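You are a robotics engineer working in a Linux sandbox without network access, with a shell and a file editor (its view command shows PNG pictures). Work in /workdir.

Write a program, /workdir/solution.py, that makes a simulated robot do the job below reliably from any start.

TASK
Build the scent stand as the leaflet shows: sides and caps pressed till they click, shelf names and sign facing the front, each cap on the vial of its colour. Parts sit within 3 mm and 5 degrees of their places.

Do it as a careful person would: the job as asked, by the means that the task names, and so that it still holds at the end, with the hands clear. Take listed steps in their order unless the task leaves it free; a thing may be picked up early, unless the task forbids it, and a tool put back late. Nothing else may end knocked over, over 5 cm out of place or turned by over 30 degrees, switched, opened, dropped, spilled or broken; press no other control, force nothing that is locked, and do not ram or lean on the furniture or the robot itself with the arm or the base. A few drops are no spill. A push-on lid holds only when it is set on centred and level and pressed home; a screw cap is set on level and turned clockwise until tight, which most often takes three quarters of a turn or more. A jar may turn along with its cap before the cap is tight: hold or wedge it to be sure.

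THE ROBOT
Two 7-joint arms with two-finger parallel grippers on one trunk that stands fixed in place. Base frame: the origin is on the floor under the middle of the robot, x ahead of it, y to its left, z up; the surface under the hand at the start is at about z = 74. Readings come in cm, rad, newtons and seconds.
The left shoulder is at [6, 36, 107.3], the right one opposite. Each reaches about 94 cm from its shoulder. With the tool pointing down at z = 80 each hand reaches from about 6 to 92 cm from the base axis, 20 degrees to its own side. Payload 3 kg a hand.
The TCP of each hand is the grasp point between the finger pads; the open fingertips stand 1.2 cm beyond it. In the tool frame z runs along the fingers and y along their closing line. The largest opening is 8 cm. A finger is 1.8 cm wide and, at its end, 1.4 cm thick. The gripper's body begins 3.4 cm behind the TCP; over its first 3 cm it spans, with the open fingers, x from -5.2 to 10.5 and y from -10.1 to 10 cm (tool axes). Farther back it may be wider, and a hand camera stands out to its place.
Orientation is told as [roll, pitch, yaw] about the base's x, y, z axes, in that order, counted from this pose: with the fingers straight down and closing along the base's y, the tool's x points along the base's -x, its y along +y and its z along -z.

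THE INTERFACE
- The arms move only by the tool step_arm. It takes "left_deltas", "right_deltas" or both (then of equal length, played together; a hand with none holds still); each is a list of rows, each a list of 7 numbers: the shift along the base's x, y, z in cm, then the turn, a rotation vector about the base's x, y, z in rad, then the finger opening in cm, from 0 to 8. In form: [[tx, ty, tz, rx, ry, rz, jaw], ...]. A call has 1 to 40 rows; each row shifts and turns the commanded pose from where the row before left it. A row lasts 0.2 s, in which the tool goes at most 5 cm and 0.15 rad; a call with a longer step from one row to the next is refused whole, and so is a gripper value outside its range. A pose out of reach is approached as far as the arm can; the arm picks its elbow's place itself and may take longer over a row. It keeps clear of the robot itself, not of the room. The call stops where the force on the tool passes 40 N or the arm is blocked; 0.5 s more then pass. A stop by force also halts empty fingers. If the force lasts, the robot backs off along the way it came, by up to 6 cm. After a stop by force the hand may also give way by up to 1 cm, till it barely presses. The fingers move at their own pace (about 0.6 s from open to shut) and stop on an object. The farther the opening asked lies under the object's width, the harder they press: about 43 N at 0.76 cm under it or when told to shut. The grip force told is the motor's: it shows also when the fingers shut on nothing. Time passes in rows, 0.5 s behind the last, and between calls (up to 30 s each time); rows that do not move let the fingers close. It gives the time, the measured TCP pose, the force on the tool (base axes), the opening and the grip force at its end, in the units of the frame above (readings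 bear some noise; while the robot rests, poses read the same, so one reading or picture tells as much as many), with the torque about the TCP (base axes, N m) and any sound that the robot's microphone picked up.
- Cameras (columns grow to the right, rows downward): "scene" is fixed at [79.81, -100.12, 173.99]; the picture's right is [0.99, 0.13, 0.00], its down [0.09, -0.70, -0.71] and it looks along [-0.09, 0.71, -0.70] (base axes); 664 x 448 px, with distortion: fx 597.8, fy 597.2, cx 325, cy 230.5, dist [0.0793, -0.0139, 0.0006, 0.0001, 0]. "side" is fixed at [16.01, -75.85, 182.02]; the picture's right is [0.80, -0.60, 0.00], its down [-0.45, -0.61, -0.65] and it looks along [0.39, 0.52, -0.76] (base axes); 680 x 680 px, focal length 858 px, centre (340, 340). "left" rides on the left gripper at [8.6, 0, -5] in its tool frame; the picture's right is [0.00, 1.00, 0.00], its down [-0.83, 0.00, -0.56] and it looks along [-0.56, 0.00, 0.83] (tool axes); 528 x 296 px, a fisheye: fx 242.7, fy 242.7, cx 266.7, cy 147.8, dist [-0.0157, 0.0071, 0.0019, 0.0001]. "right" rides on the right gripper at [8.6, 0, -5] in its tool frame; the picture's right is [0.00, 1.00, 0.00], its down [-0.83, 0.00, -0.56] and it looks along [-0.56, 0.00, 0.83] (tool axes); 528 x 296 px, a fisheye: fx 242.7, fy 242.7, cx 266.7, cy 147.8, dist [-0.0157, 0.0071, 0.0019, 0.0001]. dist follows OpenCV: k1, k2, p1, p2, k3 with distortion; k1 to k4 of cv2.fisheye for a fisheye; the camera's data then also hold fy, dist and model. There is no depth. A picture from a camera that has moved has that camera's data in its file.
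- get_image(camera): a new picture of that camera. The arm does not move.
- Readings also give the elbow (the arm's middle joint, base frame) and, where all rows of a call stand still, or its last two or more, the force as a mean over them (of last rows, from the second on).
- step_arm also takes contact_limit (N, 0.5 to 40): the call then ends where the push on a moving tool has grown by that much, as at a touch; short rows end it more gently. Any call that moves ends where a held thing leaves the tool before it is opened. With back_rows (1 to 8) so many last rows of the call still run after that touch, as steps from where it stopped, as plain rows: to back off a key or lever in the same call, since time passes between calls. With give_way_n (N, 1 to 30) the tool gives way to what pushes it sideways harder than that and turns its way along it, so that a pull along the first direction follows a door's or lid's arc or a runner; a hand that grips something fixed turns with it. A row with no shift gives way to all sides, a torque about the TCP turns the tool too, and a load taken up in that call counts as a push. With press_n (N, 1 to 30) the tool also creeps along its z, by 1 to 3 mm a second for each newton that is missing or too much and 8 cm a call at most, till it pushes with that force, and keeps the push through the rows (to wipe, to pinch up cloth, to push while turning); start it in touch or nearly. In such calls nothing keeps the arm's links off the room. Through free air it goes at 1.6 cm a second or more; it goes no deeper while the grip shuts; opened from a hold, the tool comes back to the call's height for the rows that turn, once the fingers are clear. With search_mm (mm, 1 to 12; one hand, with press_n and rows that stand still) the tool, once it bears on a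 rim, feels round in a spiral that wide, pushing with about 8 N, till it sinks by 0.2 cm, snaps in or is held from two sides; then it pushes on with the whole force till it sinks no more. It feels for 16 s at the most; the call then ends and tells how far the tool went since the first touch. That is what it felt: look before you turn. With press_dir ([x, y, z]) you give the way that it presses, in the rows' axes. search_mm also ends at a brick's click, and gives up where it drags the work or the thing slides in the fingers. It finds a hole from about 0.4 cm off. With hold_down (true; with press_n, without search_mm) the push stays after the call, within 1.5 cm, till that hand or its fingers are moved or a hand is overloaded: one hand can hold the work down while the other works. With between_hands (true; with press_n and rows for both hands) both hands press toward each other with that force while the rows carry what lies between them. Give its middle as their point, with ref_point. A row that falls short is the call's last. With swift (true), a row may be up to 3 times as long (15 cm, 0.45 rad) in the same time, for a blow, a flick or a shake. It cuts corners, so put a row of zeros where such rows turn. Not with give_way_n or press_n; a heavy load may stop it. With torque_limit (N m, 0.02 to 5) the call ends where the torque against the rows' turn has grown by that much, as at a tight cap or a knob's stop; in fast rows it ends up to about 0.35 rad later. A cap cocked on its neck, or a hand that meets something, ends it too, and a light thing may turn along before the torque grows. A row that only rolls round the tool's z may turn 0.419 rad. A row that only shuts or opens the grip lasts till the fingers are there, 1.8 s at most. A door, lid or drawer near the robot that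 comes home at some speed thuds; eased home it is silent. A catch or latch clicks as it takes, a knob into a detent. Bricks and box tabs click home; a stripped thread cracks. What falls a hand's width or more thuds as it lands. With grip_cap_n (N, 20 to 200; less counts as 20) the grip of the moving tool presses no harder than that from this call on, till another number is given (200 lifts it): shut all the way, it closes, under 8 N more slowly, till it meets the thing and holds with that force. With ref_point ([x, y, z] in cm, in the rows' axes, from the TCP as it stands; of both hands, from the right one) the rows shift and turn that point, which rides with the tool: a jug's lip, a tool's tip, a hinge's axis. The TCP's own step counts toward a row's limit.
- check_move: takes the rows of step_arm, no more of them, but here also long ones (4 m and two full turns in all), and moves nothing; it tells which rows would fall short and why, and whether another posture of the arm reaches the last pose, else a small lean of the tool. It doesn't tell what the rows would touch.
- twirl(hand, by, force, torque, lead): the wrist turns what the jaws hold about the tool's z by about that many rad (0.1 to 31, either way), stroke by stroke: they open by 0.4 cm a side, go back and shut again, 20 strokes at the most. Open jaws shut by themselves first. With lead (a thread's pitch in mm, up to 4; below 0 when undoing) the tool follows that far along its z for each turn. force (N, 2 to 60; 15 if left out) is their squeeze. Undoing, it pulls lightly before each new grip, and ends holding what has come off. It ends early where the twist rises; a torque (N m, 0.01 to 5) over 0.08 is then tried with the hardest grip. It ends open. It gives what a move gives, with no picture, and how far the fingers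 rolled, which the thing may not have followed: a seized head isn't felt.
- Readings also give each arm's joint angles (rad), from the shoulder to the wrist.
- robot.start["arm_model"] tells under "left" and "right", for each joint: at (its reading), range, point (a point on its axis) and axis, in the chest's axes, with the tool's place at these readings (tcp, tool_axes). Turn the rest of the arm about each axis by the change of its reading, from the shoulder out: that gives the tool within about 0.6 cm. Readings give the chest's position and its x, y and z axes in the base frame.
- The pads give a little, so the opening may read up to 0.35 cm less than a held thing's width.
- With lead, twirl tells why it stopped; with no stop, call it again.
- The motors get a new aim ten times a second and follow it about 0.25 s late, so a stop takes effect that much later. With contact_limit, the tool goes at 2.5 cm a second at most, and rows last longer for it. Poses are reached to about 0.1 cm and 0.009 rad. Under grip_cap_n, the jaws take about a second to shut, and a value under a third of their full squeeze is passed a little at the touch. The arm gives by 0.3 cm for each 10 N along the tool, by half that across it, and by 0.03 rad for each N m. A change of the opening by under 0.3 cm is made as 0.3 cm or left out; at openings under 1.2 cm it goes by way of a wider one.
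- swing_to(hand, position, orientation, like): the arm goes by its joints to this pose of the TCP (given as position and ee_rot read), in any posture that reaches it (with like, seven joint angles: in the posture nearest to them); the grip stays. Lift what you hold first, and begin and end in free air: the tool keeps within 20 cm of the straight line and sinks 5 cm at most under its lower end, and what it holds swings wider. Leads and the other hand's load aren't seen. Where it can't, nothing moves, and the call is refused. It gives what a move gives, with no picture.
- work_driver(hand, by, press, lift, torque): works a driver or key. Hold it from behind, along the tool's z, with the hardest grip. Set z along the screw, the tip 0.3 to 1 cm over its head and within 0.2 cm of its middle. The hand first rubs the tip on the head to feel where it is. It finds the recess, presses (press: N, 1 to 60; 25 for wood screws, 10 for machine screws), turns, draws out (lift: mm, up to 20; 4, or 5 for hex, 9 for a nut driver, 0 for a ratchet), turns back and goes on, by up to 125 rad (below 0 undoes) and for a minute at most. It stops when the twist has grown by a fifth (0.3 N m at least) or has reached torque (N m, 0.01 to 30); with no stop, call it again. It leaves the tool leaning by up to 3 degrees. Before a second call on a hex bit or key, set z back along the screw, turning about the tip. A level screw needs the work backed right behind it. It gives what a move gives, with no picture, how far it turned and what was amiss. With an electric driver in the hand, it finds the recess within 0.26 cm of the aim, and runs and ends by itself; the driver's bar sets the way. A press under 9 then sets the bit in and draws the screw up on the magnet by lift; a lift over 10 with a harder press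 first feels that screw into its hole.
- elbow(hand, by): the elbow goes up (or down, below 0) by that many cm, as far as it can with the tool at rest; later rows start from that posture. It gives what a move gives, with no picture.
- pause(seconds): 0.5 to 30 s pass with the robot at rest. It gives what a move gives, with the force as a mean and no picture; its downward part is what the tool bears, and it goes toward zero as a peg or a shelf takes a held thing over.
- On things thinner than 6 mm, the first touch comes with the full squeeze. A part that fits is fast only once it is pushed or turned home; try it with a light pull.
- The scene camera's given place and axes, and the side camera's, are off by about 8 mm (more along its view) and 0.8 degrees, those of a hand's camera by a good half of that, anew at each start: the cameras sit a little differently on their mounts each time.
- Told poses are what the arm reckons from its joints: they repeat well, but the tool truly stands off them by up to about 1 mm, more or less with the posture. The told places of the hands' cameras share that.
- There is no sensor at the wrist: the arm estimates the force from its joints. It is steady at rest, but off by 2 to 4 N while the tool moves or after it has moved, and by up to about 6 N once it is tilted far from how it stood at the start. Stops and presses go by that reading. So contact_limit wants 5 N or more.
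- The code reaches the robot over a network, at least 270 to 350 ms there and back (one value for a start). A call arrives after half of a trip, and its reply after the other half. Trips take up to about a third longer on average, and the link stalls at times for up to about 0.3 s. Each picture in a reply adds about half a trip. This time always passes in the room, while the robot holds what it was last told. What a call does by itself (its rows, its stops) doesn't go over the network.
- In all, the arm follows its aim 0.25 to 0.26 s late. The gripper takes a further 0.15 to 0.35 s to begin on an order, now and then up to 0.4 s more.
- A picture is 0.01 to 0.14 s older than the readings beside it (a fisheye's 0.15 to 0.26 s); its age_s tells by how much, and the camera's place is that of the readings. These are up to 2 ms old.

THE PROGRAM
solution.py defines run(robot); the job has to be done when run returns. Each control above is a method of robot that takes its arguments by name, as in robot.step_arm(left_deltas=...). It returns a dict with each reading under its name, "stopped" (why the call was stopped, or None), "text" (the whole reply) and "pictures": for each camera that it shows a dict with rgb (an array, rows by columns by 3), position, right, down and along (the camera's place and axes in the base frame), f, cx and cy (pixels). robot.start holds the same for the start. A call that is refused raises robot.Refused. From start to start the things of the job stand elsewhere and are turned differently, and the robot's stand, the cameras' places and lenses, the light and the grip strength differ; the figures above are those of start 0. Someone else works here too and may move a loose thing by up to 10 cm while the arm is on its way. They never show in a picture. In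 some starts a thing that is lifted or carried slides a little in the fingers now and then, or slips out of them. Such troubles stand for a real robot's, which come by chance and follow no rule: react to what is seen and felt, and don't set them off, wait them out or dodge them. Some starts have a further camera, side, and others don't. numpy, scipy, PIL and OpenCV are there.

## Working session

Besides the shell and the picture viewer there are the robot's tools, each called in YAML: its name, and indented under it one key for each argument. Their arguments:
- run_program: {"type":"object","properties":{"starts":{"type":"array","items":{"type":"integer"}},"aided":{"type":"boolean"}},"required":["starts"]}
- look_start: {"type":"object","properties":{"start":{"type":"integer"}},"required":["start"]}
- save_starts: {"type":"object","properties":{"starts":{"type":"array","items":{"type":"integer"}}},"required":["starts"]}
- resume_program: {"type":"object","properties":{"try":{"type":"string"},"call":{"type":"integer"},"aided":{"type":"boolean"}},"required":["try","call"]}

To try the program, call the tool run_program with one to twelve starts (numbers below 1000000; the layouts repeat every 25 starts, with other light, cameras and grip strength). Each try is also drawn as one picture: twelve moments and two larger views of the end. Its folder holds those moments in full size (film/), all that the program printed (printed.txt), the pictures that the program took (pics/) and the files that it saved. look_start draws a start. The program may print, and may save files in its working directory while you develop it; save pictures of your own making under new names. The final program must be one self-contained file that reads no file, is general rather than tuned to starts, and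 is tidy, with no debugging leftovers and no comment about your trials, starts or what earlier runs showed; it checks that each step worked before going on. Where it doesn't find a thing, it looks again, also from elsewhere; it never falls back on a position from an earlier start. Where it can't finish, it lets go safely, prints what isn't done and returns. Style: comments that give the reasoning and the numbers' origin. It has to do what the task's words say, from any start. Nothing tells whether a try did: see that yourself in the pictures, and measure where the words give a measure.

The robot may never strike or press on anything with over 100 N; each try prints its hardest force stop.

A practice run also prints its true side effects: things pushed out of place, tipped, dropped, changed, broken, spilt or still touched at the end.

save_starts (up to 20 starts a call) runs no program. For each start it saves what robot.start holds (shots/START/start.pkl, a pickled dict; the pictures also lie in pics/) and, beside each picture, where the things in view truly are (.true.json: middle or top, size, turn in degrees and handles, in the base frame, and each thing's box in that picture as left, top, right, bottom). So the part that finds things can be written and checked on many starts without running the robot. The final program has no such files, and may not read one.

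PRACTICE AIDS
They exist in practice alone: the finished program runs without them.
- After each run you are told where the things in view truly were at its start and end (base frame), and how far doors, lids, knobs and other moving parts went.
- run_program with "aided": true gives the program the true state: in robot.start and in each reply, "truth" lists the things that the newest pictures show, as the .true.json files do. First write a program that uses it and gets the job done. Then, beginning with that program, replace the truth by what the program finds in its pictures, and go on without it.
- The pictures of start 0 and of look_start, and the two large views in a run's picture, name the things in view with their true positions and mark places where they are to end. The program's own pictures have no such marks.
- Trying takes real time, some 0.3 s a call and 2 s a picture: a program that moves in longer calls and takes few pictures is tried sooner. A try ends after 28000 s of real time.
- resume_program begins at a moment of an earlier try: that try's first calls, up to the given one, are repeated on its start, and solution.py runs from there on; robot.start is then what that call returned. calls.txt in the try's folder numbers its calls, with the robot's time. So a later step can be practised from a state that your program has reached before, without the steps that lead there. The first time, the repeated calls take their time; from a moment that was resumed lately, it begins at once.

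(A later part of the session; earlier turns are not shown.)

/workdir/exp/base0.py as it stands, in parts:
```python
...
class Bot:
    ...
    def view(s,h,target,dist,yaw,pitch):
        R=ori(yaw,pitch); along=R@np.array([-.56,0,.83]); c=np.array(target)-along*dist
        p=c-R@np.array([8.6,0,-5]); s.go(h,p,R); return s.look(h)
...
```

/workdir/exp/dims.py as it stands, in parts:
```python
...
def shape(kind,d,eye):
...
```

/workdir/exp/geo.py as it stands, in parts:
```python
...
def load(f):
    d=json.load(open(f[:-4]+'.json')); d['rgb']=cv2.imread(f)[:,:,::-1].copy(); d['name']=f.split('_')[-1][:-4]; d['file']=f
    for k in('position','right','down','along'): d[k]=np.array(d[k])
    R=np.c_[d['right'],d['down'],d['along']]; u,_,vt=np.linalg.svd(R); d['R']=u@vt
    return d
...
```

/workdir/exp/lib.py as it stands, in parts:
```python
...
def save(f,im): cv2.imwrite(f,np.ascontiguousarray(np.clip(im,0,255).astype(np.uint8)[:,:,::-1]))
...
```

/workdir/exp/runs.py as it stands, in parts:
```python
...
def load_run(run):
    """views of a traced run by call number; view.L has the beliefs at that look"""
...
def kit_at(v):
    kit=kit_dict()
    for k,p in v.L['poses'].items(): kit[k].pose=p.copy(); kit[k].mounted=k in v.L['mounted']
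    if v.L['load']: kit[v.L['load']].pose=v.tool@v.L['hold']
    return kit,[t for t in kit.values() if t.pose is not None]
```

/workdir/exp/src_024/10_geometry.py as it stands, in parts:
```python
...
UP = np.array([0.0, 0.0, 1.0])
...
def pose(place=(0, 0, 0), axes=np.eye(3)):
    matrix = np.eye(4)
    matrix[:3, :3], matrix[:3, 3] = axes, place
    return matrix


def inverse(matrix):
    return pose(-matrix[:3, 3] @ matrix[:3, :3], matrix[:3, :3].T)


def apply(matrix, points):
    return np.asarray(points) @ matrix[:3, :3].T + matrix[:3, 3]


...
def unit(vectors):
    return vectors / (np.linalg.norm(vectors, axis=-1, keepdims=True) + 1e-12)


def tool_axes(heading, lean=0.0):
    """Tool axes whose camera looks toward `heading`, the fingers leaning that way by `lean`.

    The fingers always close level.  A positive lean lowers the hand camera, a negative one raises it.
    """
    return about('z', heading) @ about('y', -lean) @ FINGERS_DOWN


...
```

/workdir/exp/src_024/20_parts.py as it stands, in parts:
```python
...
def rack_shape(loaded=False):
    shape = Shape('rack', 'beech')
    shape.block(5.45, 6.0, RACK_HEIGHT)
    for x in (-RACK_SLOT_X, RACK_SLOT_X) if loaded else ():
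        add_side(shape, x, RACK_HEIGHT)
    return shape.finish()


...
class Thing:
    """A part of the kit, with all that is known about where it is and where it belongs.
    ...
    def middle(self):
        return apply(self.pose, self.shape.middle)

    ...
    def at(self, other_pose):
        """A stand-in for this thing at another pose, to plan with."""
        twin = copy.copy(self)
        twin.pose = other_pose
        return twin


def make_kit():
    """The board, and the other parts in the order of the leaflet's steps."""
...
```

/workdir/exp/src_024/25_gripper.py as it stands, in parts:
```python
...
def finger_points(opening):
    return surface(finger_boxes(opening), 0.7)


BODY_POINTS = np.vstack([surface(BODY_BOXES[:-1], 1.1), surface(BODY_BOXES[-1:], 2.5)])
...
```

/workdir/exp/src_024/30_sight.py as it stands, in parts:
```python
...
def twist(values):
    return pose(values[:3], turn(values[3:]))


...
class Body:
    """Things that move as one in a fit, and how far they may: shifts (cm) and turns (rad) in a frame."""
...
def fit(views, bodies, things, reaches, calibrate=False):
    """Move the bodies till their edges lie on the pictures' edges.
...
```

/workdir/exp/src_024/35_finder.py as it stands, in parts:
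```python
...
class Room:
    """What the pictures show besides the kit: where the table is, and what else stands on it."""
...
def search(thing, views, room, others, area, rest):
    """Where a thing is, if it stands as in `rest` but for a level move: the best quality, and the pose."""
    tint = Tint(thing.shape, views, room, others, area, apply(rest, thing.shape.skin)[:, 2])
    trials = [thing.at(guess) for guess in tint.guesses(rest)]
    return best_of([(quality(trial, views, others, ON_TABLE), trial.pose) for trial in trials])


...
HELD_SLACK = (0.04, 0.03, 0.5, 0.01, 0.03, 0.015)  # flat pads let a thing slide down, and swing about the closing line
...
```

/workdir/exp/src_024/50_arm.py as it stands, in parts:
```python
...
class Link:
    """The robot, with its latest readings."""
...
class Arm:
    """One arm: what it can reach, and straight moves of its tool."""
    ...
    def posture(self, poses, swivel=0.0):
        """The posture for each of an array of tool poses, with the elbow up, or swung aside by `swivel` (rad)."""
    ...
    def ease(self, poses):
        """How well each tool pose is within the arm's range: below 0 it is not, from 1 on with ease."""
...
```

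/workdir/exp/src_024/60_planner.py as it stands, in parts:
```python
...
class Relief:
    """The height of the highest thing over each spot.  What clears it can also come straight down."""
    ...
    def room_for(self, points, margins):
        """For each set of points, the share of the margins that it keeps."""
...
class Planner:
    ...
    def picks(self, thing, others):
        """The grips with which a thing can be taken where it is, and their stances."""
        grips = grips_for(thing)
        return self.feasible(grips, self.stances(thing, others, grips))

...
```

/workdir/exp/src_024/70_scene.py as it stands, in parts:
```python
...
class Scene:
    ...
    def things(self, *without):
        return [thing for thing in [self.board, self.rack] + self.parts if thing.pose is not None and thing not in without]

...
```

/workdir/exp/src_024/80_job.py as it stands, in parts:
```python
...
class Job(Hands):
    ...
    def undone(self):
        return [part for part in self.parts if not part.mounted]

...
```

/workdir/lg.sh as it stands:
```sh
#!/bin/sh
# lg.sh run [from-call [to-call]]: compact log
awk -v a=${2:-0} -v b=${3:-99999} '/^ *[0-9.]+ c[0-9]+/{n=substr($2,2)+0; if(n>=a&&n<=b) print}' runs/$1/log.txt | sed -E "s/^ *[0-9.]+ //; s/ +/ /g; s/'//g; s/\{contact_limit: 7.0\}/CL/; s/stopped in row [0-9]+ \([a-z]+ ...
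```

```bash
cd /workdir && ls shots | tr '\n' ' '; ls shots/0/pics; cat mont.py | head -20; python - <<'E'
import glob,json,numpy as np
for s in range(25):
    f=glob.glob(f'/workdir/shots/{s}/pics/*scene.json')
    if f: j=json.load(open(f[0])); print(s,np.round(j['position']).astype(int),end='; ')
E
```

```text
0 1 10 11 12 13 14 15 16 17 18 19 2 20 21 22 23 24 3 4 5 6 7 8 9 000_left.json
000_left.png
000_left.true.json
000_right.json
000_right.png
000_right.true.json
000_scene.json
000_scene.png
000_scene.true.json
000_side.json
000_side.png
000_side.true.json
import sys
from PIL import Image, ImageDraw
# mont.py out cols scale files...
out=sys.argv[1]; cols=int(sys.argv[2]); s=float(sys.argv[3]); fs=sys.argv[4:]
ims=[Image.open(f).convert('RGB') for f in fs]
ims=[i.resize((int(i.width*s),int(i.height*s)),Image.BICUBIC) for i in ims]
w=max(i.width for i in ims); h=max(i.height for i in ims)
rows=(len(ims)+cols-1)//cols
M=Image.new('RGB',(w*cols,h*rows))
for k,i in enumerate(ims):
    ImageDraw.Draw(i).text((3,3),'/'.join(fs[k].split('/')[-3:]),fill=(255,255,0))
    M.paste(i,(k%cols*w,k//cols*h))
M.save(out)
0 [  80 -100  174]; 1 [ 50  47 163]; 2 [ 76  70 144]; 3 [ 39  44 165]; 4 [ 90 -69 180]; 5 [ 27 -81 166]; 6 [ 89 -31 163]; 7 [ 34  65 133]; 8 [ 37 -71 140]; 9 [ 36 -73 138]; 10 [ 85 -57 164]; 11 [ 71 -70 139]; 12 [ 90  92 167]; 13 [ 25  66 139]; 14 [ 90  52 160]; 15 [ 95  48 158]; 16 [ 56 -65 146]; 17 [   7 -107  200]; 18 [ 23 -68 175]; 19 [ 96 -55 155]; 20 [101  65 147]; 21 [ 28 -84 164]; 22 [ 77  68 139]; 23 [ 63 -53 163]; 24 [  7  99 157]; 
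```

```bash
cd /workdir && python mont.py v/a.png 3 0.72 shots/0/pics/000_scene.png shots/12/pics/000_scene.png shots/17/pics/000_scene.png shots/24/pics/000_scene.png shots/20/pics/000_scene.png shots/5/pics/000_scene.png
```

```text
(no output)
```

View /workdir/v/a.png

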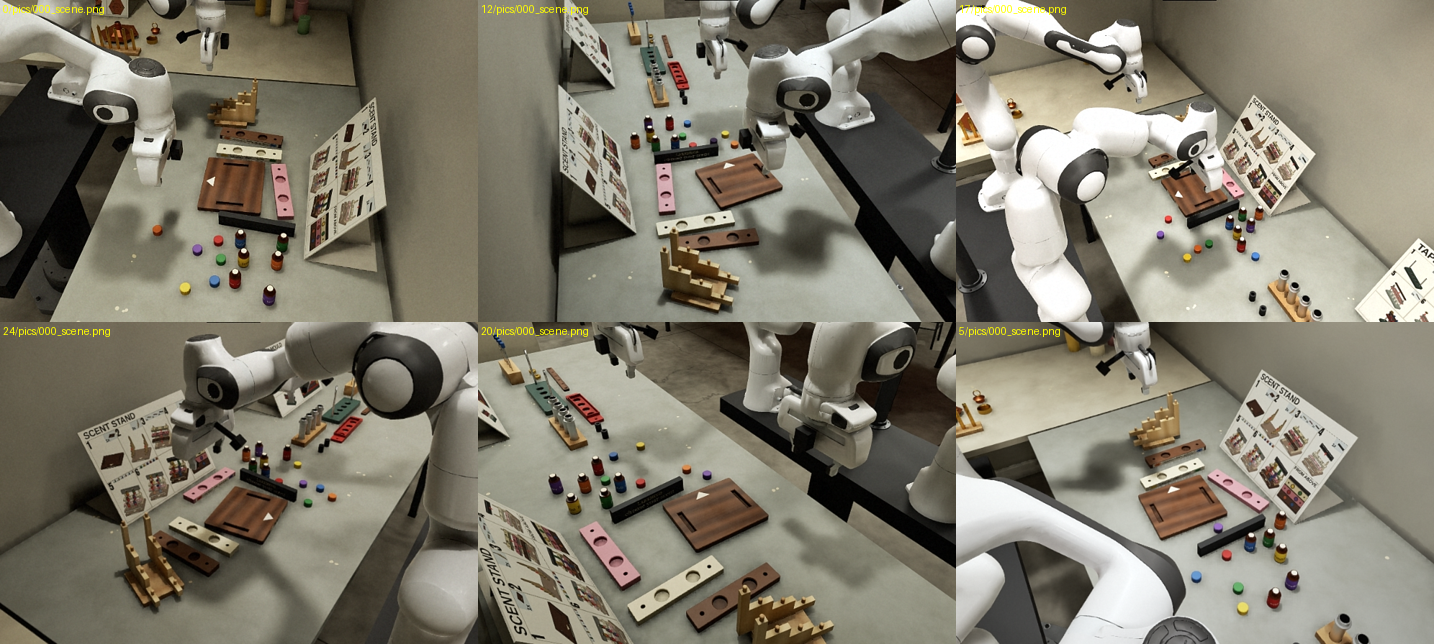

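```bash
cd /workdir && W=200 ./lg.sh 024_start30 392 420 | grep -v relax; echo; W=200 ./lg.sh 024_start30 470 478; echo; W=200 ./lg.sh 024_start31 200 234| grep -v relax; echo; W=200 ./lg.sh 024_start46 37 50; echo;  W=200 ./lg.sh 024_start47 37 60 | grep -v relax
```

```text
c392 r CL [69.35 -20.45 75.96] F [1.1 4.9 1.9] open 4.0 
c393 r [69.34 -20.45 75.96] F [1.0 5.0 1.9] open 2.59 
c395 held 395 purple cap [.19 .03 -.29] [-.3 -8.0 0] s1.00
c395 insert right .80 h-74 l-50 > h102 l-50 grip[.7 0 2.0][60 -5 86]
c397 held 397 purple cap [-.23 .01 .21] [-.1 0 .0] s.85
c397 fit 397 board+ [-.03 .01 -.09] [0 0 0] s.85/.81 n579
c397 fit 397 purple vial [0 .00 0] [0 .0 0] s.00/.00 n0
c399 held 399 purple cap [-.68 0 .39] [0 -6.2 0] s1.00
c399 fit 399 board+ [.02 0 .01] [0 -.1 0] s.88/.80 n679
c399 fit 399 purple vial [0 .00 0] [0 .0 0] s.00/.00 n0
c401 held 401 purple cap [.40 0 -.17] [0 -5.3 0] s1.00
c401 fit 401 board+ [-.01 .01 -.03] [0 0 .1] s.89/.83 n615
c401 fit 401 purple vial [0 .00 0] [0 .0 0] s.00/.00 n0
c403 r CL [60.20 -4.64 89.28] F [-.7 .4 -3.1] open 2.59 TOUCH
c404 r {P8, gw2} [60.23 -4.60 89.24] F [-1.7 -.1 8.3] open 2.59 
c405 r {P10, search_mm: 4} [60.20 -4.51 89.23] F [-.6 -.7 5.8] open 2.59 went since the first touch: [-.06, .06, .01]
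c405 !! insert the purple cap did not go in
c405 recover
c409 review 
c417 fit 417 board+ [.13 -.09 .10] [0 .1 -.1] s.88/.85 n3109
c417 checks red cap .87/.07, blue cap .81/.06, orange cap .81/.07, green vial .44/.10, yellow vial .65/.12, purple vial .52/.01, sign .87/.09, cream shelf .51/.11, pink shelf .85/.03, brown shelf .64/
c417 put_away 
c417 set_down right .80 h0 l-0 > h-135 l20 grip[.7 .7 2.4][39 -3 75]
c420 held 420 purple cap [0 0 .00] [0 0 0] s.68

c470 r [50.21 -.89 115.14] F [-.1 7.2 1.1] open 3.97 
c471 put_away 
c471 set_down left 1.00 h78 l-60 > h135 l0 grip[0 0 1.9][40 -10 74]
c474 held 474 purple cap [-.02 0 -.50] [0 -3.3 0] s.70
c476 l CL [39.95 -10.06 75.29] F [-.6 1.6 -.3] open 2.62 stopped in row 4 (left hand): F passed its limit at 40 N (the readings are from after the stop)
c477 l [39.95 -10.07 75.29] F [-.4 1.3 -.7] open 4.02 

c201 fit 201 board+ [.07 0 -.04] [.1 .2 0] s.85/.83 n2754
c201 seek blue vial 
c201 search blue vial .72 [56.8 -15.1 76.9] up[0 .0 1.0] views [194, 196, 199, 201]
c201 checks green cap .89/.08, yellow cap .90/.06, purple cap .81/.07, red cap .79/.05, blue cap .85/.04, orange cap .90/.06, green vial .70/.02, yellow vial .73/.05, red vial .65/.04, orange vial .72
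c201 take blue vial left 1.00 h25 l-5 > h-118 l-5 grip[0 .0 3.6][58 1 78]
c204 fit 204 blue vial [-.01 .02 .04] [0 0 0] s.76/.63 n38
c206 l CL [56.83 -15.11 77.64] F [.3 1.3 1.4] open 4.28 
c207 l [56.83 -15.11 77.66] F [.5 .5 1.1] open 2.99 
c209 held 209 blue vial [0 .00 0] [0 .0 0] s.65
c209 insert left 1.00 h25 l-5 > h-118 l-5 grip[0 .0 3.6][58 1 78]
c211 held 211 blue vial [0 0 0] [0 .0 0] s.61
c211 fit 211 board+ [.06 -.06 .01] [0 .1 -.3] s.72/.67 n383
c211 fit 211 brown shelf [.02 -.01 .01] [0 .0 0] s.80/.71 n111
c213 l CL [57.96 .66 81.95] F [-1.3 -.2 1.0] open 2.99 TOUCH
c214 l {P8, gw2} [57.96 .67 81.94] F [-1.9 0 6.2] open 2.99 
c215 l [57.96 .67 81.94] F [-1.5 -.2 .8] open 4.28 
c218 fit 218 board+ [.01 -.02 .02] [0 0 .1] s.72/.69 n376
c218 fit 218 blue vial [.05 .03 .10] [.1 -.1 0] s.47/.43 n36
c218 !! insert the blue vial does not sit in its place
c218 recover
c221 review 
c231 fit 231 board+ [-.09 .10 .02] [-.1 -.1 .2] s.83/.79 n3456
c231 seek blue vial 
c231 search blue vial .63 [58.0 .7 81.3] up[0 .0 1.0] views [223, 226, 228, 231]
c231 checks purple cap .89/.01, red cap .90/.03, blue cap .89/.04, orange cap .86/.05, yellow vial .71/.05, orange vial .69/.11, sign .84/.24, cream shelf .53/.07, pink shelf .80/.12, brown shelf .59/
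c231 take red vial right 1.00 h141 l5 > h91 l5 grip[0 0 3.6][51 8 81]
c233 fit 233 red vial [-.02 -.01 .05] [0 .0 0] s.69/.64 n54

c38 fit 38 sign [0 .04 .05] [0 0 .2] s.85/.85 n98
c40 l CL [58.37 -6.68 76.38] F [.3 -1.4 .5] open 3.06 
c41 l [58.38 -6.65 76.38] F [.9 -2.6 1.5] open 1.79 
c43 held 43 sign [0 0 .00] [0 0 0] s1.00
c43 set_down left .99 h1 l-15 > h-90 l-15 grip[0 .0 2.4][32 8 74]
c45 held 45 sign [0 0 .00] [0 0 0] s1.00
c47 l CL [32.53 7.52 76.41] F [2.5 -.9 -1.1] open 1.79 stopped in row 4 (left hand): F passed its limit at 40 N (the readings are from after the stop)
c48 l [32.52 7.53 76.39] F [3.3 -1.2 .3] open 3.1 
c50 fit 50 sign [.08 0 .14] [0 .0 .2] s.96/.96 n98
c50 take left side left 1.00 h-152 l0 > h-97 l-0 grip[0 7.8 12.4][48 8 76]

c39 r {hand: right, by: np.float64(32.65408244002578)} [75.32 -8.82 89.47] F [1.4 -.1 1.4] open 6.6 
c40 fit 40 pink shelf [0 .06 0] [0 0 .1] s.86/.83 n285
c42 r CL [75.32 -8.76 77.22] F [1.2 -.7 .4] open 6.6 TOUCH
c42 !! take the right arm stopped in row 6 (right hand): the force on the tool changed by as much as was asked; the commanded pose now lies on the rows line, as far along as the tool got
c42 recover
c45 review 
c53 fit 53 board [-.02 -.02 .02] [0 0 .1] s.94/.93 n1035
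c53 seek pink shelf 
c53 search pink shelf .86 [75.2 -5.9 74.9] up[0 0 1.0] views [47, 49, 51, 53]
c56 checks green vial .49/.05, blue vial .49/.05, sign .80/.22, cream shelf .77/.16
c56 marks {pink shelf: [.5, .0, -1.1, .0, 2.2, .0, -2.8, 0]}
c56 take sign right 1.00 h0 l-10 > h90 l-10 grip[0 .0 3.6][38 0 74]
c59 r {hand: right, by: np.float64(32.65408244002578)} [67.19 -22.79 83.63] F [1.0 -.6 .6] open 3.15 
c60 fit 60 sign [.13 -.16 0] [0 .0 0] s.82/.81 n104
```

```bash
cd /workdir && W=200 ./lg.sh 024_start30 388 393; python - <<'E'
from PIL import Image
ims=[Image.open(f'/workdir/runs/024_start30/held{n}.jpg').crop((330,250,730,592)) for n in (395,397,399,401)]
M=Image.new('RGB',(1600,342))
for k,i in enumerate(ims): M.paste(i,(400*k,0))
M.save('/workdir/v/a.png')
E
grep -h "held.*cap" runs/02[24]_*/log.txt | awk '{print $1}' | wc -l;  grep "held.*cap" runs/02[24]_*/log.txt | grep -v "\[-\?0.00 -\?0.00 -\?0.00\]" | sed 's/runs.//; s/.log.txt: *[0-9.]* / /; s/  */ /g'
```

```text
c388 fit 388 board+ [-.05 .04 -.07] [-.1 0 .1] s.75/.69 n595
c388 fit 388 red cap [.01 .01 .15] [1.2 -.2 0] s1.00/1.00 n27
c388 take purple cap right .80 h-74 l-50 > h102 l-50 grip[.7 0 2.0][60 -5 86]
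c390 fit 390 purple cap [-.03 .13 0] [0 0 0] s.80/.69 n15
c392 r CL [69.35 -20.45 75.96] F [1.1 4.9 1.9] open 4.0 
c393 r [69.34 -20.45 75.96] F [1.0 5.0 1.9] open 2.59 
311
022_start18 c376 held 376 orange cap [0.09 0.01 -0.25] [-0.1 7.8 0.1] s0.69
024_start30 c395 held 395 purple cap [0.19 0.03 -0.29] [-0.3 -8.0 0.0] s1.00
024_start30 c397 held 397 purple cap [-0.23 0.01 0.21] [-0.1 0.0 0.0] s0.85
024_start30 c399 held 399 purple cap [-0.68 0.00 0.39] [-0.0 -6.2 -0.0] s1.00
024_start30 c401 held 401 purple cap [0.40 0.00 -0.17] [0.0 -5.3 0.0] s1.00
024_start30 c474 held 474 purple cap [-0.02 0.00 -0.50] [-0.0 -3.3 -0.0] s0.70
024_start47 c346 held 346 purple cap [0.12 0.00 -0.29] [-0.1 -0.6 -0.0] s0.96
024_start49 c400 held 400 red cap [-0.02 0.01 0.30] [-0.1 -4.1 0.0] s0.90
```

View /workdir/v/a.png

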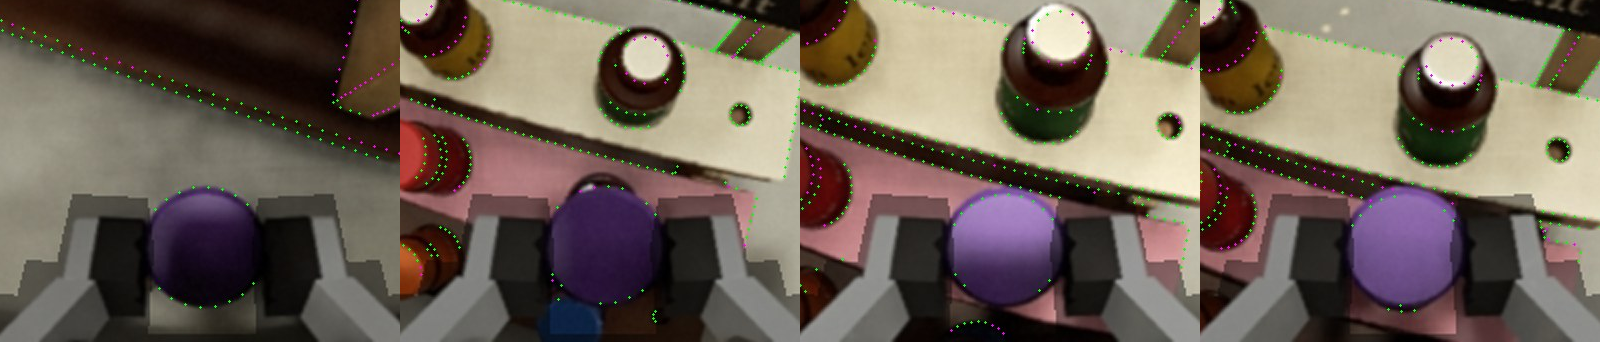

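```bash
cd /workdir && cat > exp/t_held2.py <<'E'
from exp.runs import *
import re
def trials_of(thing, view, others):
    trials = []
    level = unit(np.cross(view.tool[:3, 1], UP - 0.01 * view.tool[:3, 2]))
    frame = pose(view.tool[:3, 3], np.c_[level, view.tool[:3, 1], np.cross(level, view.tool[:3, 1])])
    for drop, swing in itertools.product((0, 0.4, 0.8, 1.2, 1.8), (0, -0.1, 0.1, -0.2, 0.2)):
        trial = thing.at(frame @ twist([0, 0, -drop, 0, swing, 0]) @ inverse(frame) @ thing.pose)
        body = Body([trial], HELD_SLACK, frame)
        fit([view], [body], others + [trial], (9, 5, 3))
        gone = np.linalg.norm(apply(trial.pose, thing.shape.skin) - apply(thing.pose, thing.shape.skin), axis=1).mean()
        trials.append(((body.support + body.weakest) / 2 * body.samples / (body.samples + 5),gone,body.samples,(trial.middle-thing.middle)[2],body.support))
    return trials
for run in sys.argv[1:]:
    run=run.split('/')[-1]; hits=[]
    for line in open(f'runs/{run}/log.txt'):
        m=re.search(r'held (\d+) (.*?) \[(.*?)\] \[(.*?)\]',line)
        if m and np.abs([float(x) for x in m[3].split()]).max()>0.02: hits.append((int(m[1]),m[2],m[3],m[4]))
    if not hits: continue
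    arms,V,D=load_run(run)
    for n,name,a,b in hits:
        v=V[n]; kit,things=kit_at(v); t=kit[name]; T=trials_of(t,v,[x for x in things if x is not t])
        best=max(T,key=lambda x:x[0]-.25*np.sqrt(x[1])); stay=max([x for x in T if x[1]<=.3] or [(0,0,0,0,0)])
        b0=Body([t],HELD_SLACK*np.float64(.001)); fit([v],[b0],things,(3,))
        print(run[2:3]+run[9:],n,name,'asis %.2f n%d | stay %.2f/%.2f | best %.2f gone %.2f n%d dz %.2f'%(b0.support,b0.samples,*stay[:2],*best[:4]))
E
python -m exp.t_held2 runs/022_start* runs/024_start*
```

```text
Traceback (most recent call last):
  File "/workdir/exp/t_held2.py", line 24, in <module>
    b0=Body([t],HELD_SLACK*np.float64(.001)); fit([v],[b0],things,(3,))
                ~~~~~~~~~~^~~~~~~~~~~~~~~~~
TypeError: can't multiply sequence by non-int of type 'numpy.float64'
```

```bash
cd /workdir && sed -i 's/HELD_SLACK\*np.float64(.001)/np.array(HELD_SLACK)*.001/' exp/t_held2.py; python -m exp.t_held2 runs/022_start* runs/024_start*
```

```text
21 202 cream shelf asis 0.31 n62 | stay 0.00/0.00 | best 0.59 gone 0.43 n62 dz 0.11
21 211 cream shelf asis 0.31 n89 | stay 0.00/0.00 | best 0.66 gone 0.49 n105 dz -0.44
21 237 cream shelf asis 0.11 n88 | stay 0.00/0.00 | best 0.68 gone 0.37 n95 dz -0.37
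210 106 right side asis 0.27 n60 | stay 0.00/0.00 | best 0.49 gone 1.13 n78 dz -1.10
212 337 yellow vial asis 0.05 n19 | stay 0.29/0.21 | best 0.42 gone 0.31 n25 dz -0.15
213 43 pink shelf asis 0.56 n183 | stay 0.61/0.14 | best 0.66 gone 0.33 n97 dz 0.01
213 333 orange vial asis 0.45 n38 | stay 0.49/0.29 | best 0.48 gone 0.11 n40 dz -0.10
215 262 right side asis 0.87 n54 | stay 0.57/0.25 | best 0.82 gone 0.66 n55 dz -0.60
215 387 right side asis 0.28 n67 | stay 0.00/0.00 | best 0.82 gone 0.68 n65 dz -0.66
215 389 right side asis 0.30 n67 | stay 0.00/0.00 | best 0.71 gone 0.79 n50 dz -0.71
215 401 right side asis 0.12 n58 | stay 0.00/0.00 | best 0.75 gone 1.73 n82 dz -1.73
216 189 sign asis 0.15 n26 | stay 0.65/0.12 | best 0.65 gone 0.12 n26 dz 0.11
218 61 left side asis 0.65 n85 | stay 0.72/0.17 | best 0.77 gone 0.30 n83 dz 0.15
218 162 cream shelf asis 0.18 n190 | stay 0.56/0.29 | best 0.59 gone 0.33 n190 dz 0.04
218 376 orange cap asis 0.61 n44 | stay 0.50/0.24 | best 0.61 gone 0.34 n42 dz -0.03
24 127 cream shelf asis 0.12 n102 | stay 0.46/0.27 | best 0.70 gone 0.44 n121 dz -0.43
27 232 brown shelf asis 0.14 n72 | stay 0.00/0.00 | best 0.45 gone 0.45 n88 dz -0.44
27 302 cream shelf asis 0.35 n220 | stay 0.49/0.10 | best 0.68 gone 0.39 n200 dz 0.06
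27 304 cream shelf asis 0.16 n220 | stay 0.00/0.00 | best 0.72 gone 0.51 n217 dz -0.33
27 417 yellow vial asis 0.21 n14 | stay 0.11/0.23 | best 0.38 gone 0.46 n14 dz 0.03
425 208 blue vial asis 0.21 n34 | stay 0.39/0.14 | best 0.45 gone 0.35 n43 dz -0.31
425 212 blue vial asis 0.24 n41 | stay 0.40/0.17 | best 0.47 gone 0.37 n37 dz 0.23
428 77 left side asis 0.26 n70 | stay 0.65/0.26 | best 0.69 gone 0.34 n73 dz 0.24
428 174 sign asis 0.06 n34 | stay 0.00/0.00 | best 0.85 gone 1.02 n42 dz -1.00
430 395 purple cap asis 0.00 n12 | stay 0.00/0.00 | best 0.76 gone 0.37 n16 dz 0.24
430 397 purple cap asis 0.45 n11 | stay 0.57/0.29 | best 0.59 gone 0.31 n13 dz -0.31
430 399 purple cap asis 0.54 n13 | stay 0.56/0.21 | best 0.75 gone 0.87 n15 dz -0.85
430 401 purple cap asis 1.00 n8 | stay 0.58/0.13 | best 0.69 gone 0.41 n11 dz 0.37
430 474 purple cap asis 0.08 n25 | stay 0.12/0.21 | best 0.52 gone 0.51 n23 dz 0.51
431 273 yellow vial asis 0.35 n31 | stay 0.54/0.09 | best 0.67 gone 0.47 n34 dz -0.41
433 48 pink shelf asis 0.36 n182 | stay 0.61/0.29 | best 0.65 gone 0.31 n176 dz 0.07
433 112 brown shelf asis 0.06 n215 | stay 0.00/0.00 | best 0.67 gone 0.65 n218 dz -0.64
433 148 cream shelf asis 0.19 n215 | stay 0.41/0.13 | best 0.67 gone 0.33 n223 dz -0.10
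445 131 pink shelf asis 0.11 n65 | stay 0.26/0.26 | best 0.60 gone 0.48 n98 dz -0.48
445 164 sign asis 0.27 n48 | stay 0.00/0.00 | best 0.67 gone 0.71 n58 dz -0.54
447 346 purple cap asis 0.08 n24 | stay 0.67/0.28 | best 0.78 gone 0.31 n25 dz 0.31
449 114 brown shelf asis 0.14 n79 | stay 0.00/0.00 | best 0.73 gone 0.62 n98 dz -0.62
449 235 orange vial asis 0.36 n36 | stay 0.58/0.16 | best 0.65 gone 0.36 n36 dz -0.16
449 244 orange vial asis 0.14 n37 | stay 0.34/0.29 | best 0.40 gone 0.31 n39 dz 0.25
449 400 red cap asis 0.12 n24 | stay 0.47/0.25 | best 0.68 gone 0.31 n21 dz -0.30
```

```bash
cd /workdir && W=170 ./lg.sh 024_start33 186 400 | grep -vE "^c[0-9]+ ([lr] |held|fit|checks|marks|recover|review)"
```

```text
c186 take orange vial right .60 h6 l10 > h-11 l10 grip[-.1 0 3.6][63 1 78]
c193 insert right .60 h6 l10 > h-11 l10 grip[-.1 0 3.6][63 1 78]
c196 !! insert the orange vial slipped out of the fingers
c207 seek orange vial 
c207 search orange vial .77 [88.3 -31.5 75.5] up[0 -1.0 0] views [201, 203, 205, 207]
c207 clear_around orange vial
c207 take green vial right 1.00 h45 l10 > h-165 l10 grip[-.1 0 3.6][48 -5 74]
c214 set_down right 1.00 h45 l10 > h-165 l10 grip[-.1 0 3.6][48 -5 74]
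c221 clear_around orange vial
c221 take yellow vial right 1.00 h42 l5 > h177 l5 grip[0 0 3.6][47 10 74]
c228 set_down right 1.00 h42 l5 > h177 l5 grip[0 0 3.6][47 10 74]
c235 clear_around orange vial
c235 take purple vial right 1.00 h-55 l-5 > h5 l-5 grip[0 .0 3.6][53 2 74]
c242 set_down right 1.00 h-55 l-5 > h5 l-5 grip[0 .0 3.6][53 2 74]
c249 clear_around orange vial
c249 !! clear_around no hand can get at the orange vial
c260 seek orange vial 
c260 search orange vial .75 [88.3 -31.6 75.5] up[0 -1.0 0] views [254, 256, 258, 260]
c260 clear_around orange vial
c260 take orange vial right .19 h-162 l-15 > h153 l-15 grip[0 .2 3.0][39 3 75]
c268 set_down right .19 h-162 l-15 > h153 l-15 grip[0 .2 3.0][39 3 75]
c275 take orange vial left .80 h-117 l-50 > h-150 l40 grip[-.3 0 3.9][40 -18 74]
c284 set_down left .80 h-117 l-50 > h-150 l40 grip[-.3 0 3.9][40 -18 74]
c301 seek orange vial 
c301 search orange vial .80 [40.0 -17.5 76.9] up[0 0 1.0] views [294, 297, 299, 301]
c301 take orange vial left 1.00 h20 l-5 > h4 l-5 grip[0 .0 3.6][63 1 78]
c309 insert left 1.00 h20 l-5 > h4 l-5 grip[0 .0 3.6][63 1 78]
c318 take blue vial right 1.00 h51 l-0 > h-11 l0 grip[0 .0 3.6][64 -7 78]
c326 insert right 1.00 h51 l-0 > h-11 l0 grip[0 .0 3.6][64 -7 78]
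c335 take red vial right 1.00 h-68 l0 > h-11 l0 grip[0 .0 3.6][68 1 81]
c342 insert right 1.00 h-68 l0 > h-11 l0 grip[0 .0 3.6][68 1 81]
c351 take purple vial right 1.00 h-145 l5 > h-11 l5 grip[0 0 3.6][69 -7 81]
c359 insert right 1.00 h-145 l5 > h-11 l5 grip[0 0 3.6][69 -7 81]
c368 take yellow vial left 1.00 h-93 l-20 > h-175 l-20 grip[.2 0 4.0][73 2 85]
c376 insert left 1.00 h-93 l-20 > h-175 l-20 grip[.2 0 4.0][73 2 85]
c385 take green vial left 1.00 h-135 l-20 > h-175 l-20 grip[.2 0 4.0][74 -6 84]
c392 insert left 1.00 h-135 l-20 > h-175 l-20 grip[.2 0 4.0][74 -6 84]
```

```bash
cd /workdir && ls runs/024_start33/ck*; cat exp/t_plan.py; python -m exp.t_crop 024_start33 88 -31 75 14 v/a.png 201 203 205 207 254 256
```

```text
runs/024_start33/ck067.pkl
runs/024_start33/ck085.pkl
runs/024_start33/ck102.pkl
runs/024_start33/ck119.pkl
runs/024_start33/ck137.pkl
runs/024_start33/ck153.pkl
runs/024_start33/ck170.pkl
runs/024_start33/ck186.pkl
runs/024_start33/ck207.pkl
runs/024_start33/ck221.pkl
runs/024_start33/ck235.pkl
runs/024_start33/ck249.pkl
runs/024_start33/ck260.pkl
runs/024_start33/ck275.pkl
runs/024_start33/ck301.pkl
runs/024_start33/ck318.pkl
runs/024_start33/ck335.pkl
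runs/024_start33/ck351.pkl
runs/024_start33/ck368.pkl
runs/024_start33/ck385.pkl
runs/024_start33/ck401.pkl
runs/024_start33/ck421.pkl
runs/024_start33/ck440.pkl
runs/024_start33/ck458.pkl
runs/024_start33/ck476.pkl
runs/024_start33/ck510.pkl
runs/024_start33/ck527.pkl
from exp.lib import *
class R:
    clutter=np.full((87,133),74.)
    def over_table(p,m): return p[...,0]>R.edge+m
for s in map(int,sys.argv[1:]):
    arms=fake_arms(s); kit=true_kit(s); P=Planner(list(arms.values()),R); T=[t for t in kit.values() if t.pose is not None]; out=[]; t0=time.time()
    R.edge=kit['pink shelf'].pose[0,3]+7-61; parts=T[2:]
    def n(t): return t.name[:2]+t.kind[:3]
    for i,t in enumerate(parts):
        O=[o for o in T if o is not t]; then=[o for o in T if o not in parts[:i+1]]+[e.at(e.home) for e in parts[:i]]
        pk=P.picks(t,O); now,later=(x[1].scores.max(initial=0) for x in (pk,P.picks(t,then)))
        if later<min(.5,now):
            p=P.staging(t,O,*pk,others_then=then); out.append('early %s %.2f>%.2f %s'%(n(t),later,now,p and '%.2f'%(p.score)))
            if p: t.pose=p.goal
    for t in parts:
        O=[o for o in T if o is not t]; p=P.homeward(t,O)(t.pose)
        if p is None or p.score<=.35:
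            d=P.staging(t,O,*P.picks(t,O),others_then=O); out.append('%s:%s via %s'%(n(t),p and '%.2f'%p.score,d and '%.2f f%.1f'%(d.score,d.grip.flaw)))
        elif p.score<.55 or p.grip.flaw>.2 and t.kind in('side','shelf'): out.append('%s:%s%.2f%s'%(n(t),p.arm.side[0],p.score,'f%.2f'%p.grip.flaw if t.kind in('side','shelf') else ''))
        t.pose=t.home; t.mounted=True
    b=kit['board'].pose; print(s,round(heading_of(b[:3,0])),*out,'%.0fs'%(time.time()-t0),sep=' | ',flush=True)
```

View /workdir/v/a.png

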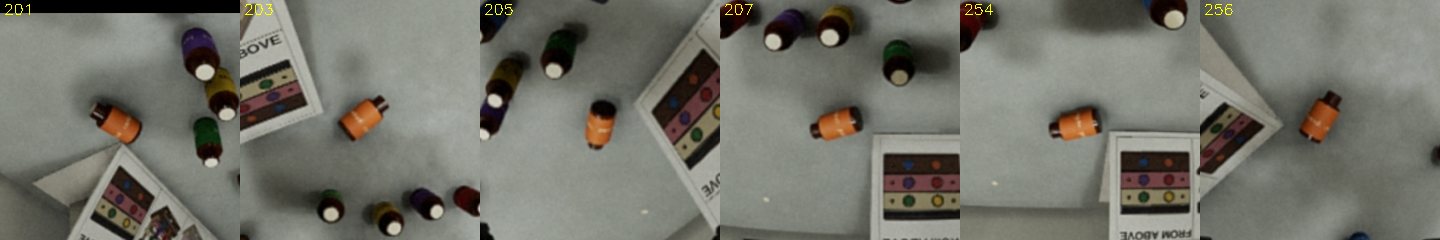

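```bash
cd /workdir && cat > exp/ck.py <<'E'
from exp.runs import *
def load_job(path):
    ck=pickle.load(open(path,'rb'))
    class R: Refused=Exception; start=ck['start']
    j=Job.__new__(Job); j.link=Link(R); j.arms=[Arm(j.link,s) for s in('right','left')]; j.board,j.parts=make_kit(); j.rack=Thing('rack',rack_shape()); j.subject=None
    j.room=Room.__new__(Room); vars(j.room).update(ck['room']); j.planner=Planner(j.arms,j.room)
    for t,st in zip([j.board,j.rack]+j.parts,ck['things']): t.pose,t.mounted,t.pushes=st
    for a,st in zip(j.arms,ck['arms']): a.mount,a.aim,a.jaw,a.strained=st
    return j
E
cat > exp/t_dbg4.py <<'E'
from exp.ck import *
for n in (207,249,260):
    j=load_job(f'runs/024_start33/ck{n}.pkl'); t=j.undone[0]; O=j.things(t); g,s=j.planner.picks(t,O); print(n,t.name,t.middle.round(1),t.pose[:3,2].round(2),len(g),s.scores.max(initial=0))
    c=j.room.clutter; 
    if n!=207: print((c[64:80,26:46]-74).astype(int).T[::-1])
    j.room.clutter=c*0+74; g,s=j.planner.picks(t,O); print(' no clutter',len(g),s.scores.max(initial=0))
E
python -m exp.t_dbg4
```

```text
207 orange vial [ 88.3 -31.5  75.5] [ 0.32 -0.95  0.  ] 0 0.0
 no clutter 24 0.1461892466280489
249 orange vial [ 88.3 -31.5  75.5] [ 0.32 -0.95  0.  ] 0 0.0
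[[ 0  0  0  0  0  0  0  0  0  0 12 12 19 19  9 19]
 [ 0  0  0  0  0  0  0  0  0  0 19 19 19 19  9 19]
 [ 0  0  0  0  0  0  0  0  0  0 12 19 10 12  9 19]
 [ 0  0  0  0  0  0  0  0  0  0 12 19 10 19  9 19]
 [ 0  0  0  0  0  0  0  0  0  0  9 19 10 19  9 12]
 [ 0  0  0  0  0  0  0  0  0  0  6 10 10 15  0  0]
 [ 0  0  0  0  0  0  0  0  0  0  0  0  1 12  1  1]
 [ 0  0  0  0  0  0  0  0  0  0  0  0  0  9  3  3]
 [ 0  0  0  0  0  0  0  0  0  0  0  0  0  0  0  0]
 [ 0  0  0  0  0  0  0  0  0  0  0  0  0  0  0  0]
 [ 0  0  0  0  0  0  0  0  0  0  0  0  0  0  0  0]
 [ 0  0  0  0  0  0  0  0  0  0  0  0  0  0  0  0]
 [ 0  0  0  0  0  0  0  0  0  0  0  0  0  0  0  0]
 [ 0  0  0  0  0  0  0  0  0  0  0  0  0  0  0  0]
 [ 0  0  0  0  0  0  0  0  0  0  0  0  0  0  0  0]
 [ 0  0  0  0  0  0  0  0  0  0  0  0  0  0  0  0]
 [ 0  0  0  0  0  0  0  0  0  0  0  0  0  0  0  0]
 [ 0  0  0  0  0  0  0  0  0  0  0  0  0  0  0  0]
 [ 0  0  0  0  0  0  0  0  0  0  0  0  0  0  0  0]
 [ 0  0  0  0  0  0  0  0  0  0  0  0  0  0  0  0]]
 no clutter 24 0.1461892466280489
260 orange vial [ 88.3 -31.6  75.5] [ 0.31 -0.95  0.  ] 24 0.1942413596910019
[[ 0  0  0  0  0  0  0  0  0  0 12 12 10  9  9 19]
 [ 0  0  0  0  0  0  0  0  0  0 10 19 10 19  9 19]
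 [ 0  0  0  0  0  0  0  0  0  0 12 19 10 12  9  6]
 [ 0  0  0  0  0  0  0  0  0  0 10 10 10  9  9 19]
 [ 0  0  0  0  0  0  0  0  0  0  9 10 10 19  9  6]
 [ 0  0  0  0  0  0  0  0  0  0  6 10 10  0  0  0]
 [ 0  0  0  0  0  0  0  0  0  0  0  0  1  1  1  0]
 [ 0  0  0  0  0  0  0  0  0  0  0  0  0  7  1  1]
 [ 0  0  0  0  0  0  0  0  0  0  0  0  0  0  0  0]
 [ 0  0  0  0  0  0  0  0  0  0  0  0  0  0  0  0]
 [ 0  0  0  0  0  0  0  0  0  0  0  0  0  0  0  0]
 [ 0  0  0  0  0  0  0  0  0  0  0  0  0  0  0  0]
 [ 0  0  0  0  0  0  0  0  0  0  0  0  0  0  0  0]
 [ 0  0  0  0  0  0  0  0  0  0  0  0  0  0  0  0]
 [ 0  0  0  0  0  0  0  0  0  0  0  0  0  0  0  0]
 [ 0  0  0  0  0  0  0  0  0  0  0  0  0  0  0  0]
 [ 0  0  0  0  0  0  0  0  0  0  0  0  0  0  0  0]
 [ 0  0  0  0  0  0  0  0  0  0  0  0  0  0  0  0]
 [ 0  0  0  0  0  0  0  0  0  0  0  0  0  0  0  0]
 [ 0  0  0  0  0  0  0  0  0  0  0  0  0  0  0  0]]
 no clutter 24 0.1942413596910019
```

```bash
cd /workdir && cat > exp/t_dbg4.py <<'E'
from exp.ck import *
j=load_job(f'runs/024_start33/ck249.pkl'); t=j.undone[0]; O=j.things(t); arm=j.arms[0]
print(arm.upper+arm.fore, arm.hand_length, arm.hand_offset, arm.roll_range)
R=Relief(j.room,O)
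for h in (18,-162):
  for l in (0,10,15,20,25,30,35,40,50):
    l=l if h==18 else -l; ax=tool_axes(h,l); T=pose(t.middle-0.2*ax[:,2],ax); p=arm.posture(T); F=apply(T,finger_points(7.2)); B=apply(T,BODY_POINTS)
    print(h,l,'ease %.2f span %.1f roll %.2f crook %.2f'%(arm.ease(T),p.span,p.roll,p.crook),'tip %.2f body %.1f'%(F[:,2].min()-74,B[:,2].min()-74),R.room_for(F[None],Planner.FINGER_MARGINS),R.room_for(B[None],Planner.BODY_MARGINS))
E
python -m exp.t_dbg4
```

```text
71.9441592880525 20.692622 8.800315176892298 [-3.64797724  2.07670276]
18 0 ease -1.03 span 74.4 roll -0.26 crook 0.94 tip 0.48 body 5.1 [1.] [0.8]
18 10 ease -0.02 span 71.4 roll -0.30 crook 0.80 tip 0.34 body 4.5 [1.] [1.]
18 15 ease 0.42 span 70.1 roll -0.34 crook 0.67 tip 0.28 body 3.5 [1.] [1.]
18 20 ease 0.81 span 68.9 roll -0.40 crook 0.55 tip 0.23 body 2.4 [1.] [1.]
18 25 ease 1.12 span 68.0 roll -0.49 crook 0.42 tip 0.19 body 1.3 [1.] [1.]
18 30 ease 0.54 span 67.3 roll -0.64 crook 0.31 tip 0.16 body 0.2 [1.] [1.]
18 35 ease 0.09 span 67.4 roll -0.97 crook 0.22 tip 0.14 body -0.9 [1.] [1.]
18 40 ease 0.23 span 70.7 roll -1.84 crook 0.33 tip 0.13 body -1.9 [1.] [1.]
18 50 ease -0.15 span 71.8 roll -2.65 crook 0.33 tip 0.15 body -4.0 [1.] [1.]
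-162 0 ease -1.03 span 74.4 roll -3.40 crook 0.94 tip 0.48 body 5.1 [1.] [0.]
-162 -10 ease -0.02 span 71.4 roll -3.44 crook 0.80 tip 0.34 body 4.6 [1.] [0.]
-162 -15 ease 0.22 span 70.1 roll -3.48 crook 0.67 tip 0.28 body 4.4 [1.] [0.]
-162 -20 ease 0.02 span 68.9 roll -3.54 crook 0.55 tip 0.23 body 4.1 [1.] [0.2]
-162 -25 ease -0.29 span 68.0 roll -3.64 crook 0.42 tip 0.19 body 3.5 [1.] [0.4]
-162 -30 ease -0.79 span 67.3 roll -3.79 crook 0.31 tip 0.16 body 2.9 [1.] [0.4]
-162 -35 ease -0.66 span 67.4 roll 2.18 crook 0.22 tip 0.14 body 2.3 [1.] [0.6]
-162 -40 ease 0.23 span 70.7 roll 1.30 crook 0.33 tip 0.13 body 1.7 [1.] [1.]
-162 -50 ease -0.15 span 71.8 roll 0.49 crook 0.33 tip 0.15 body 0.4 [1.] [1.]
```

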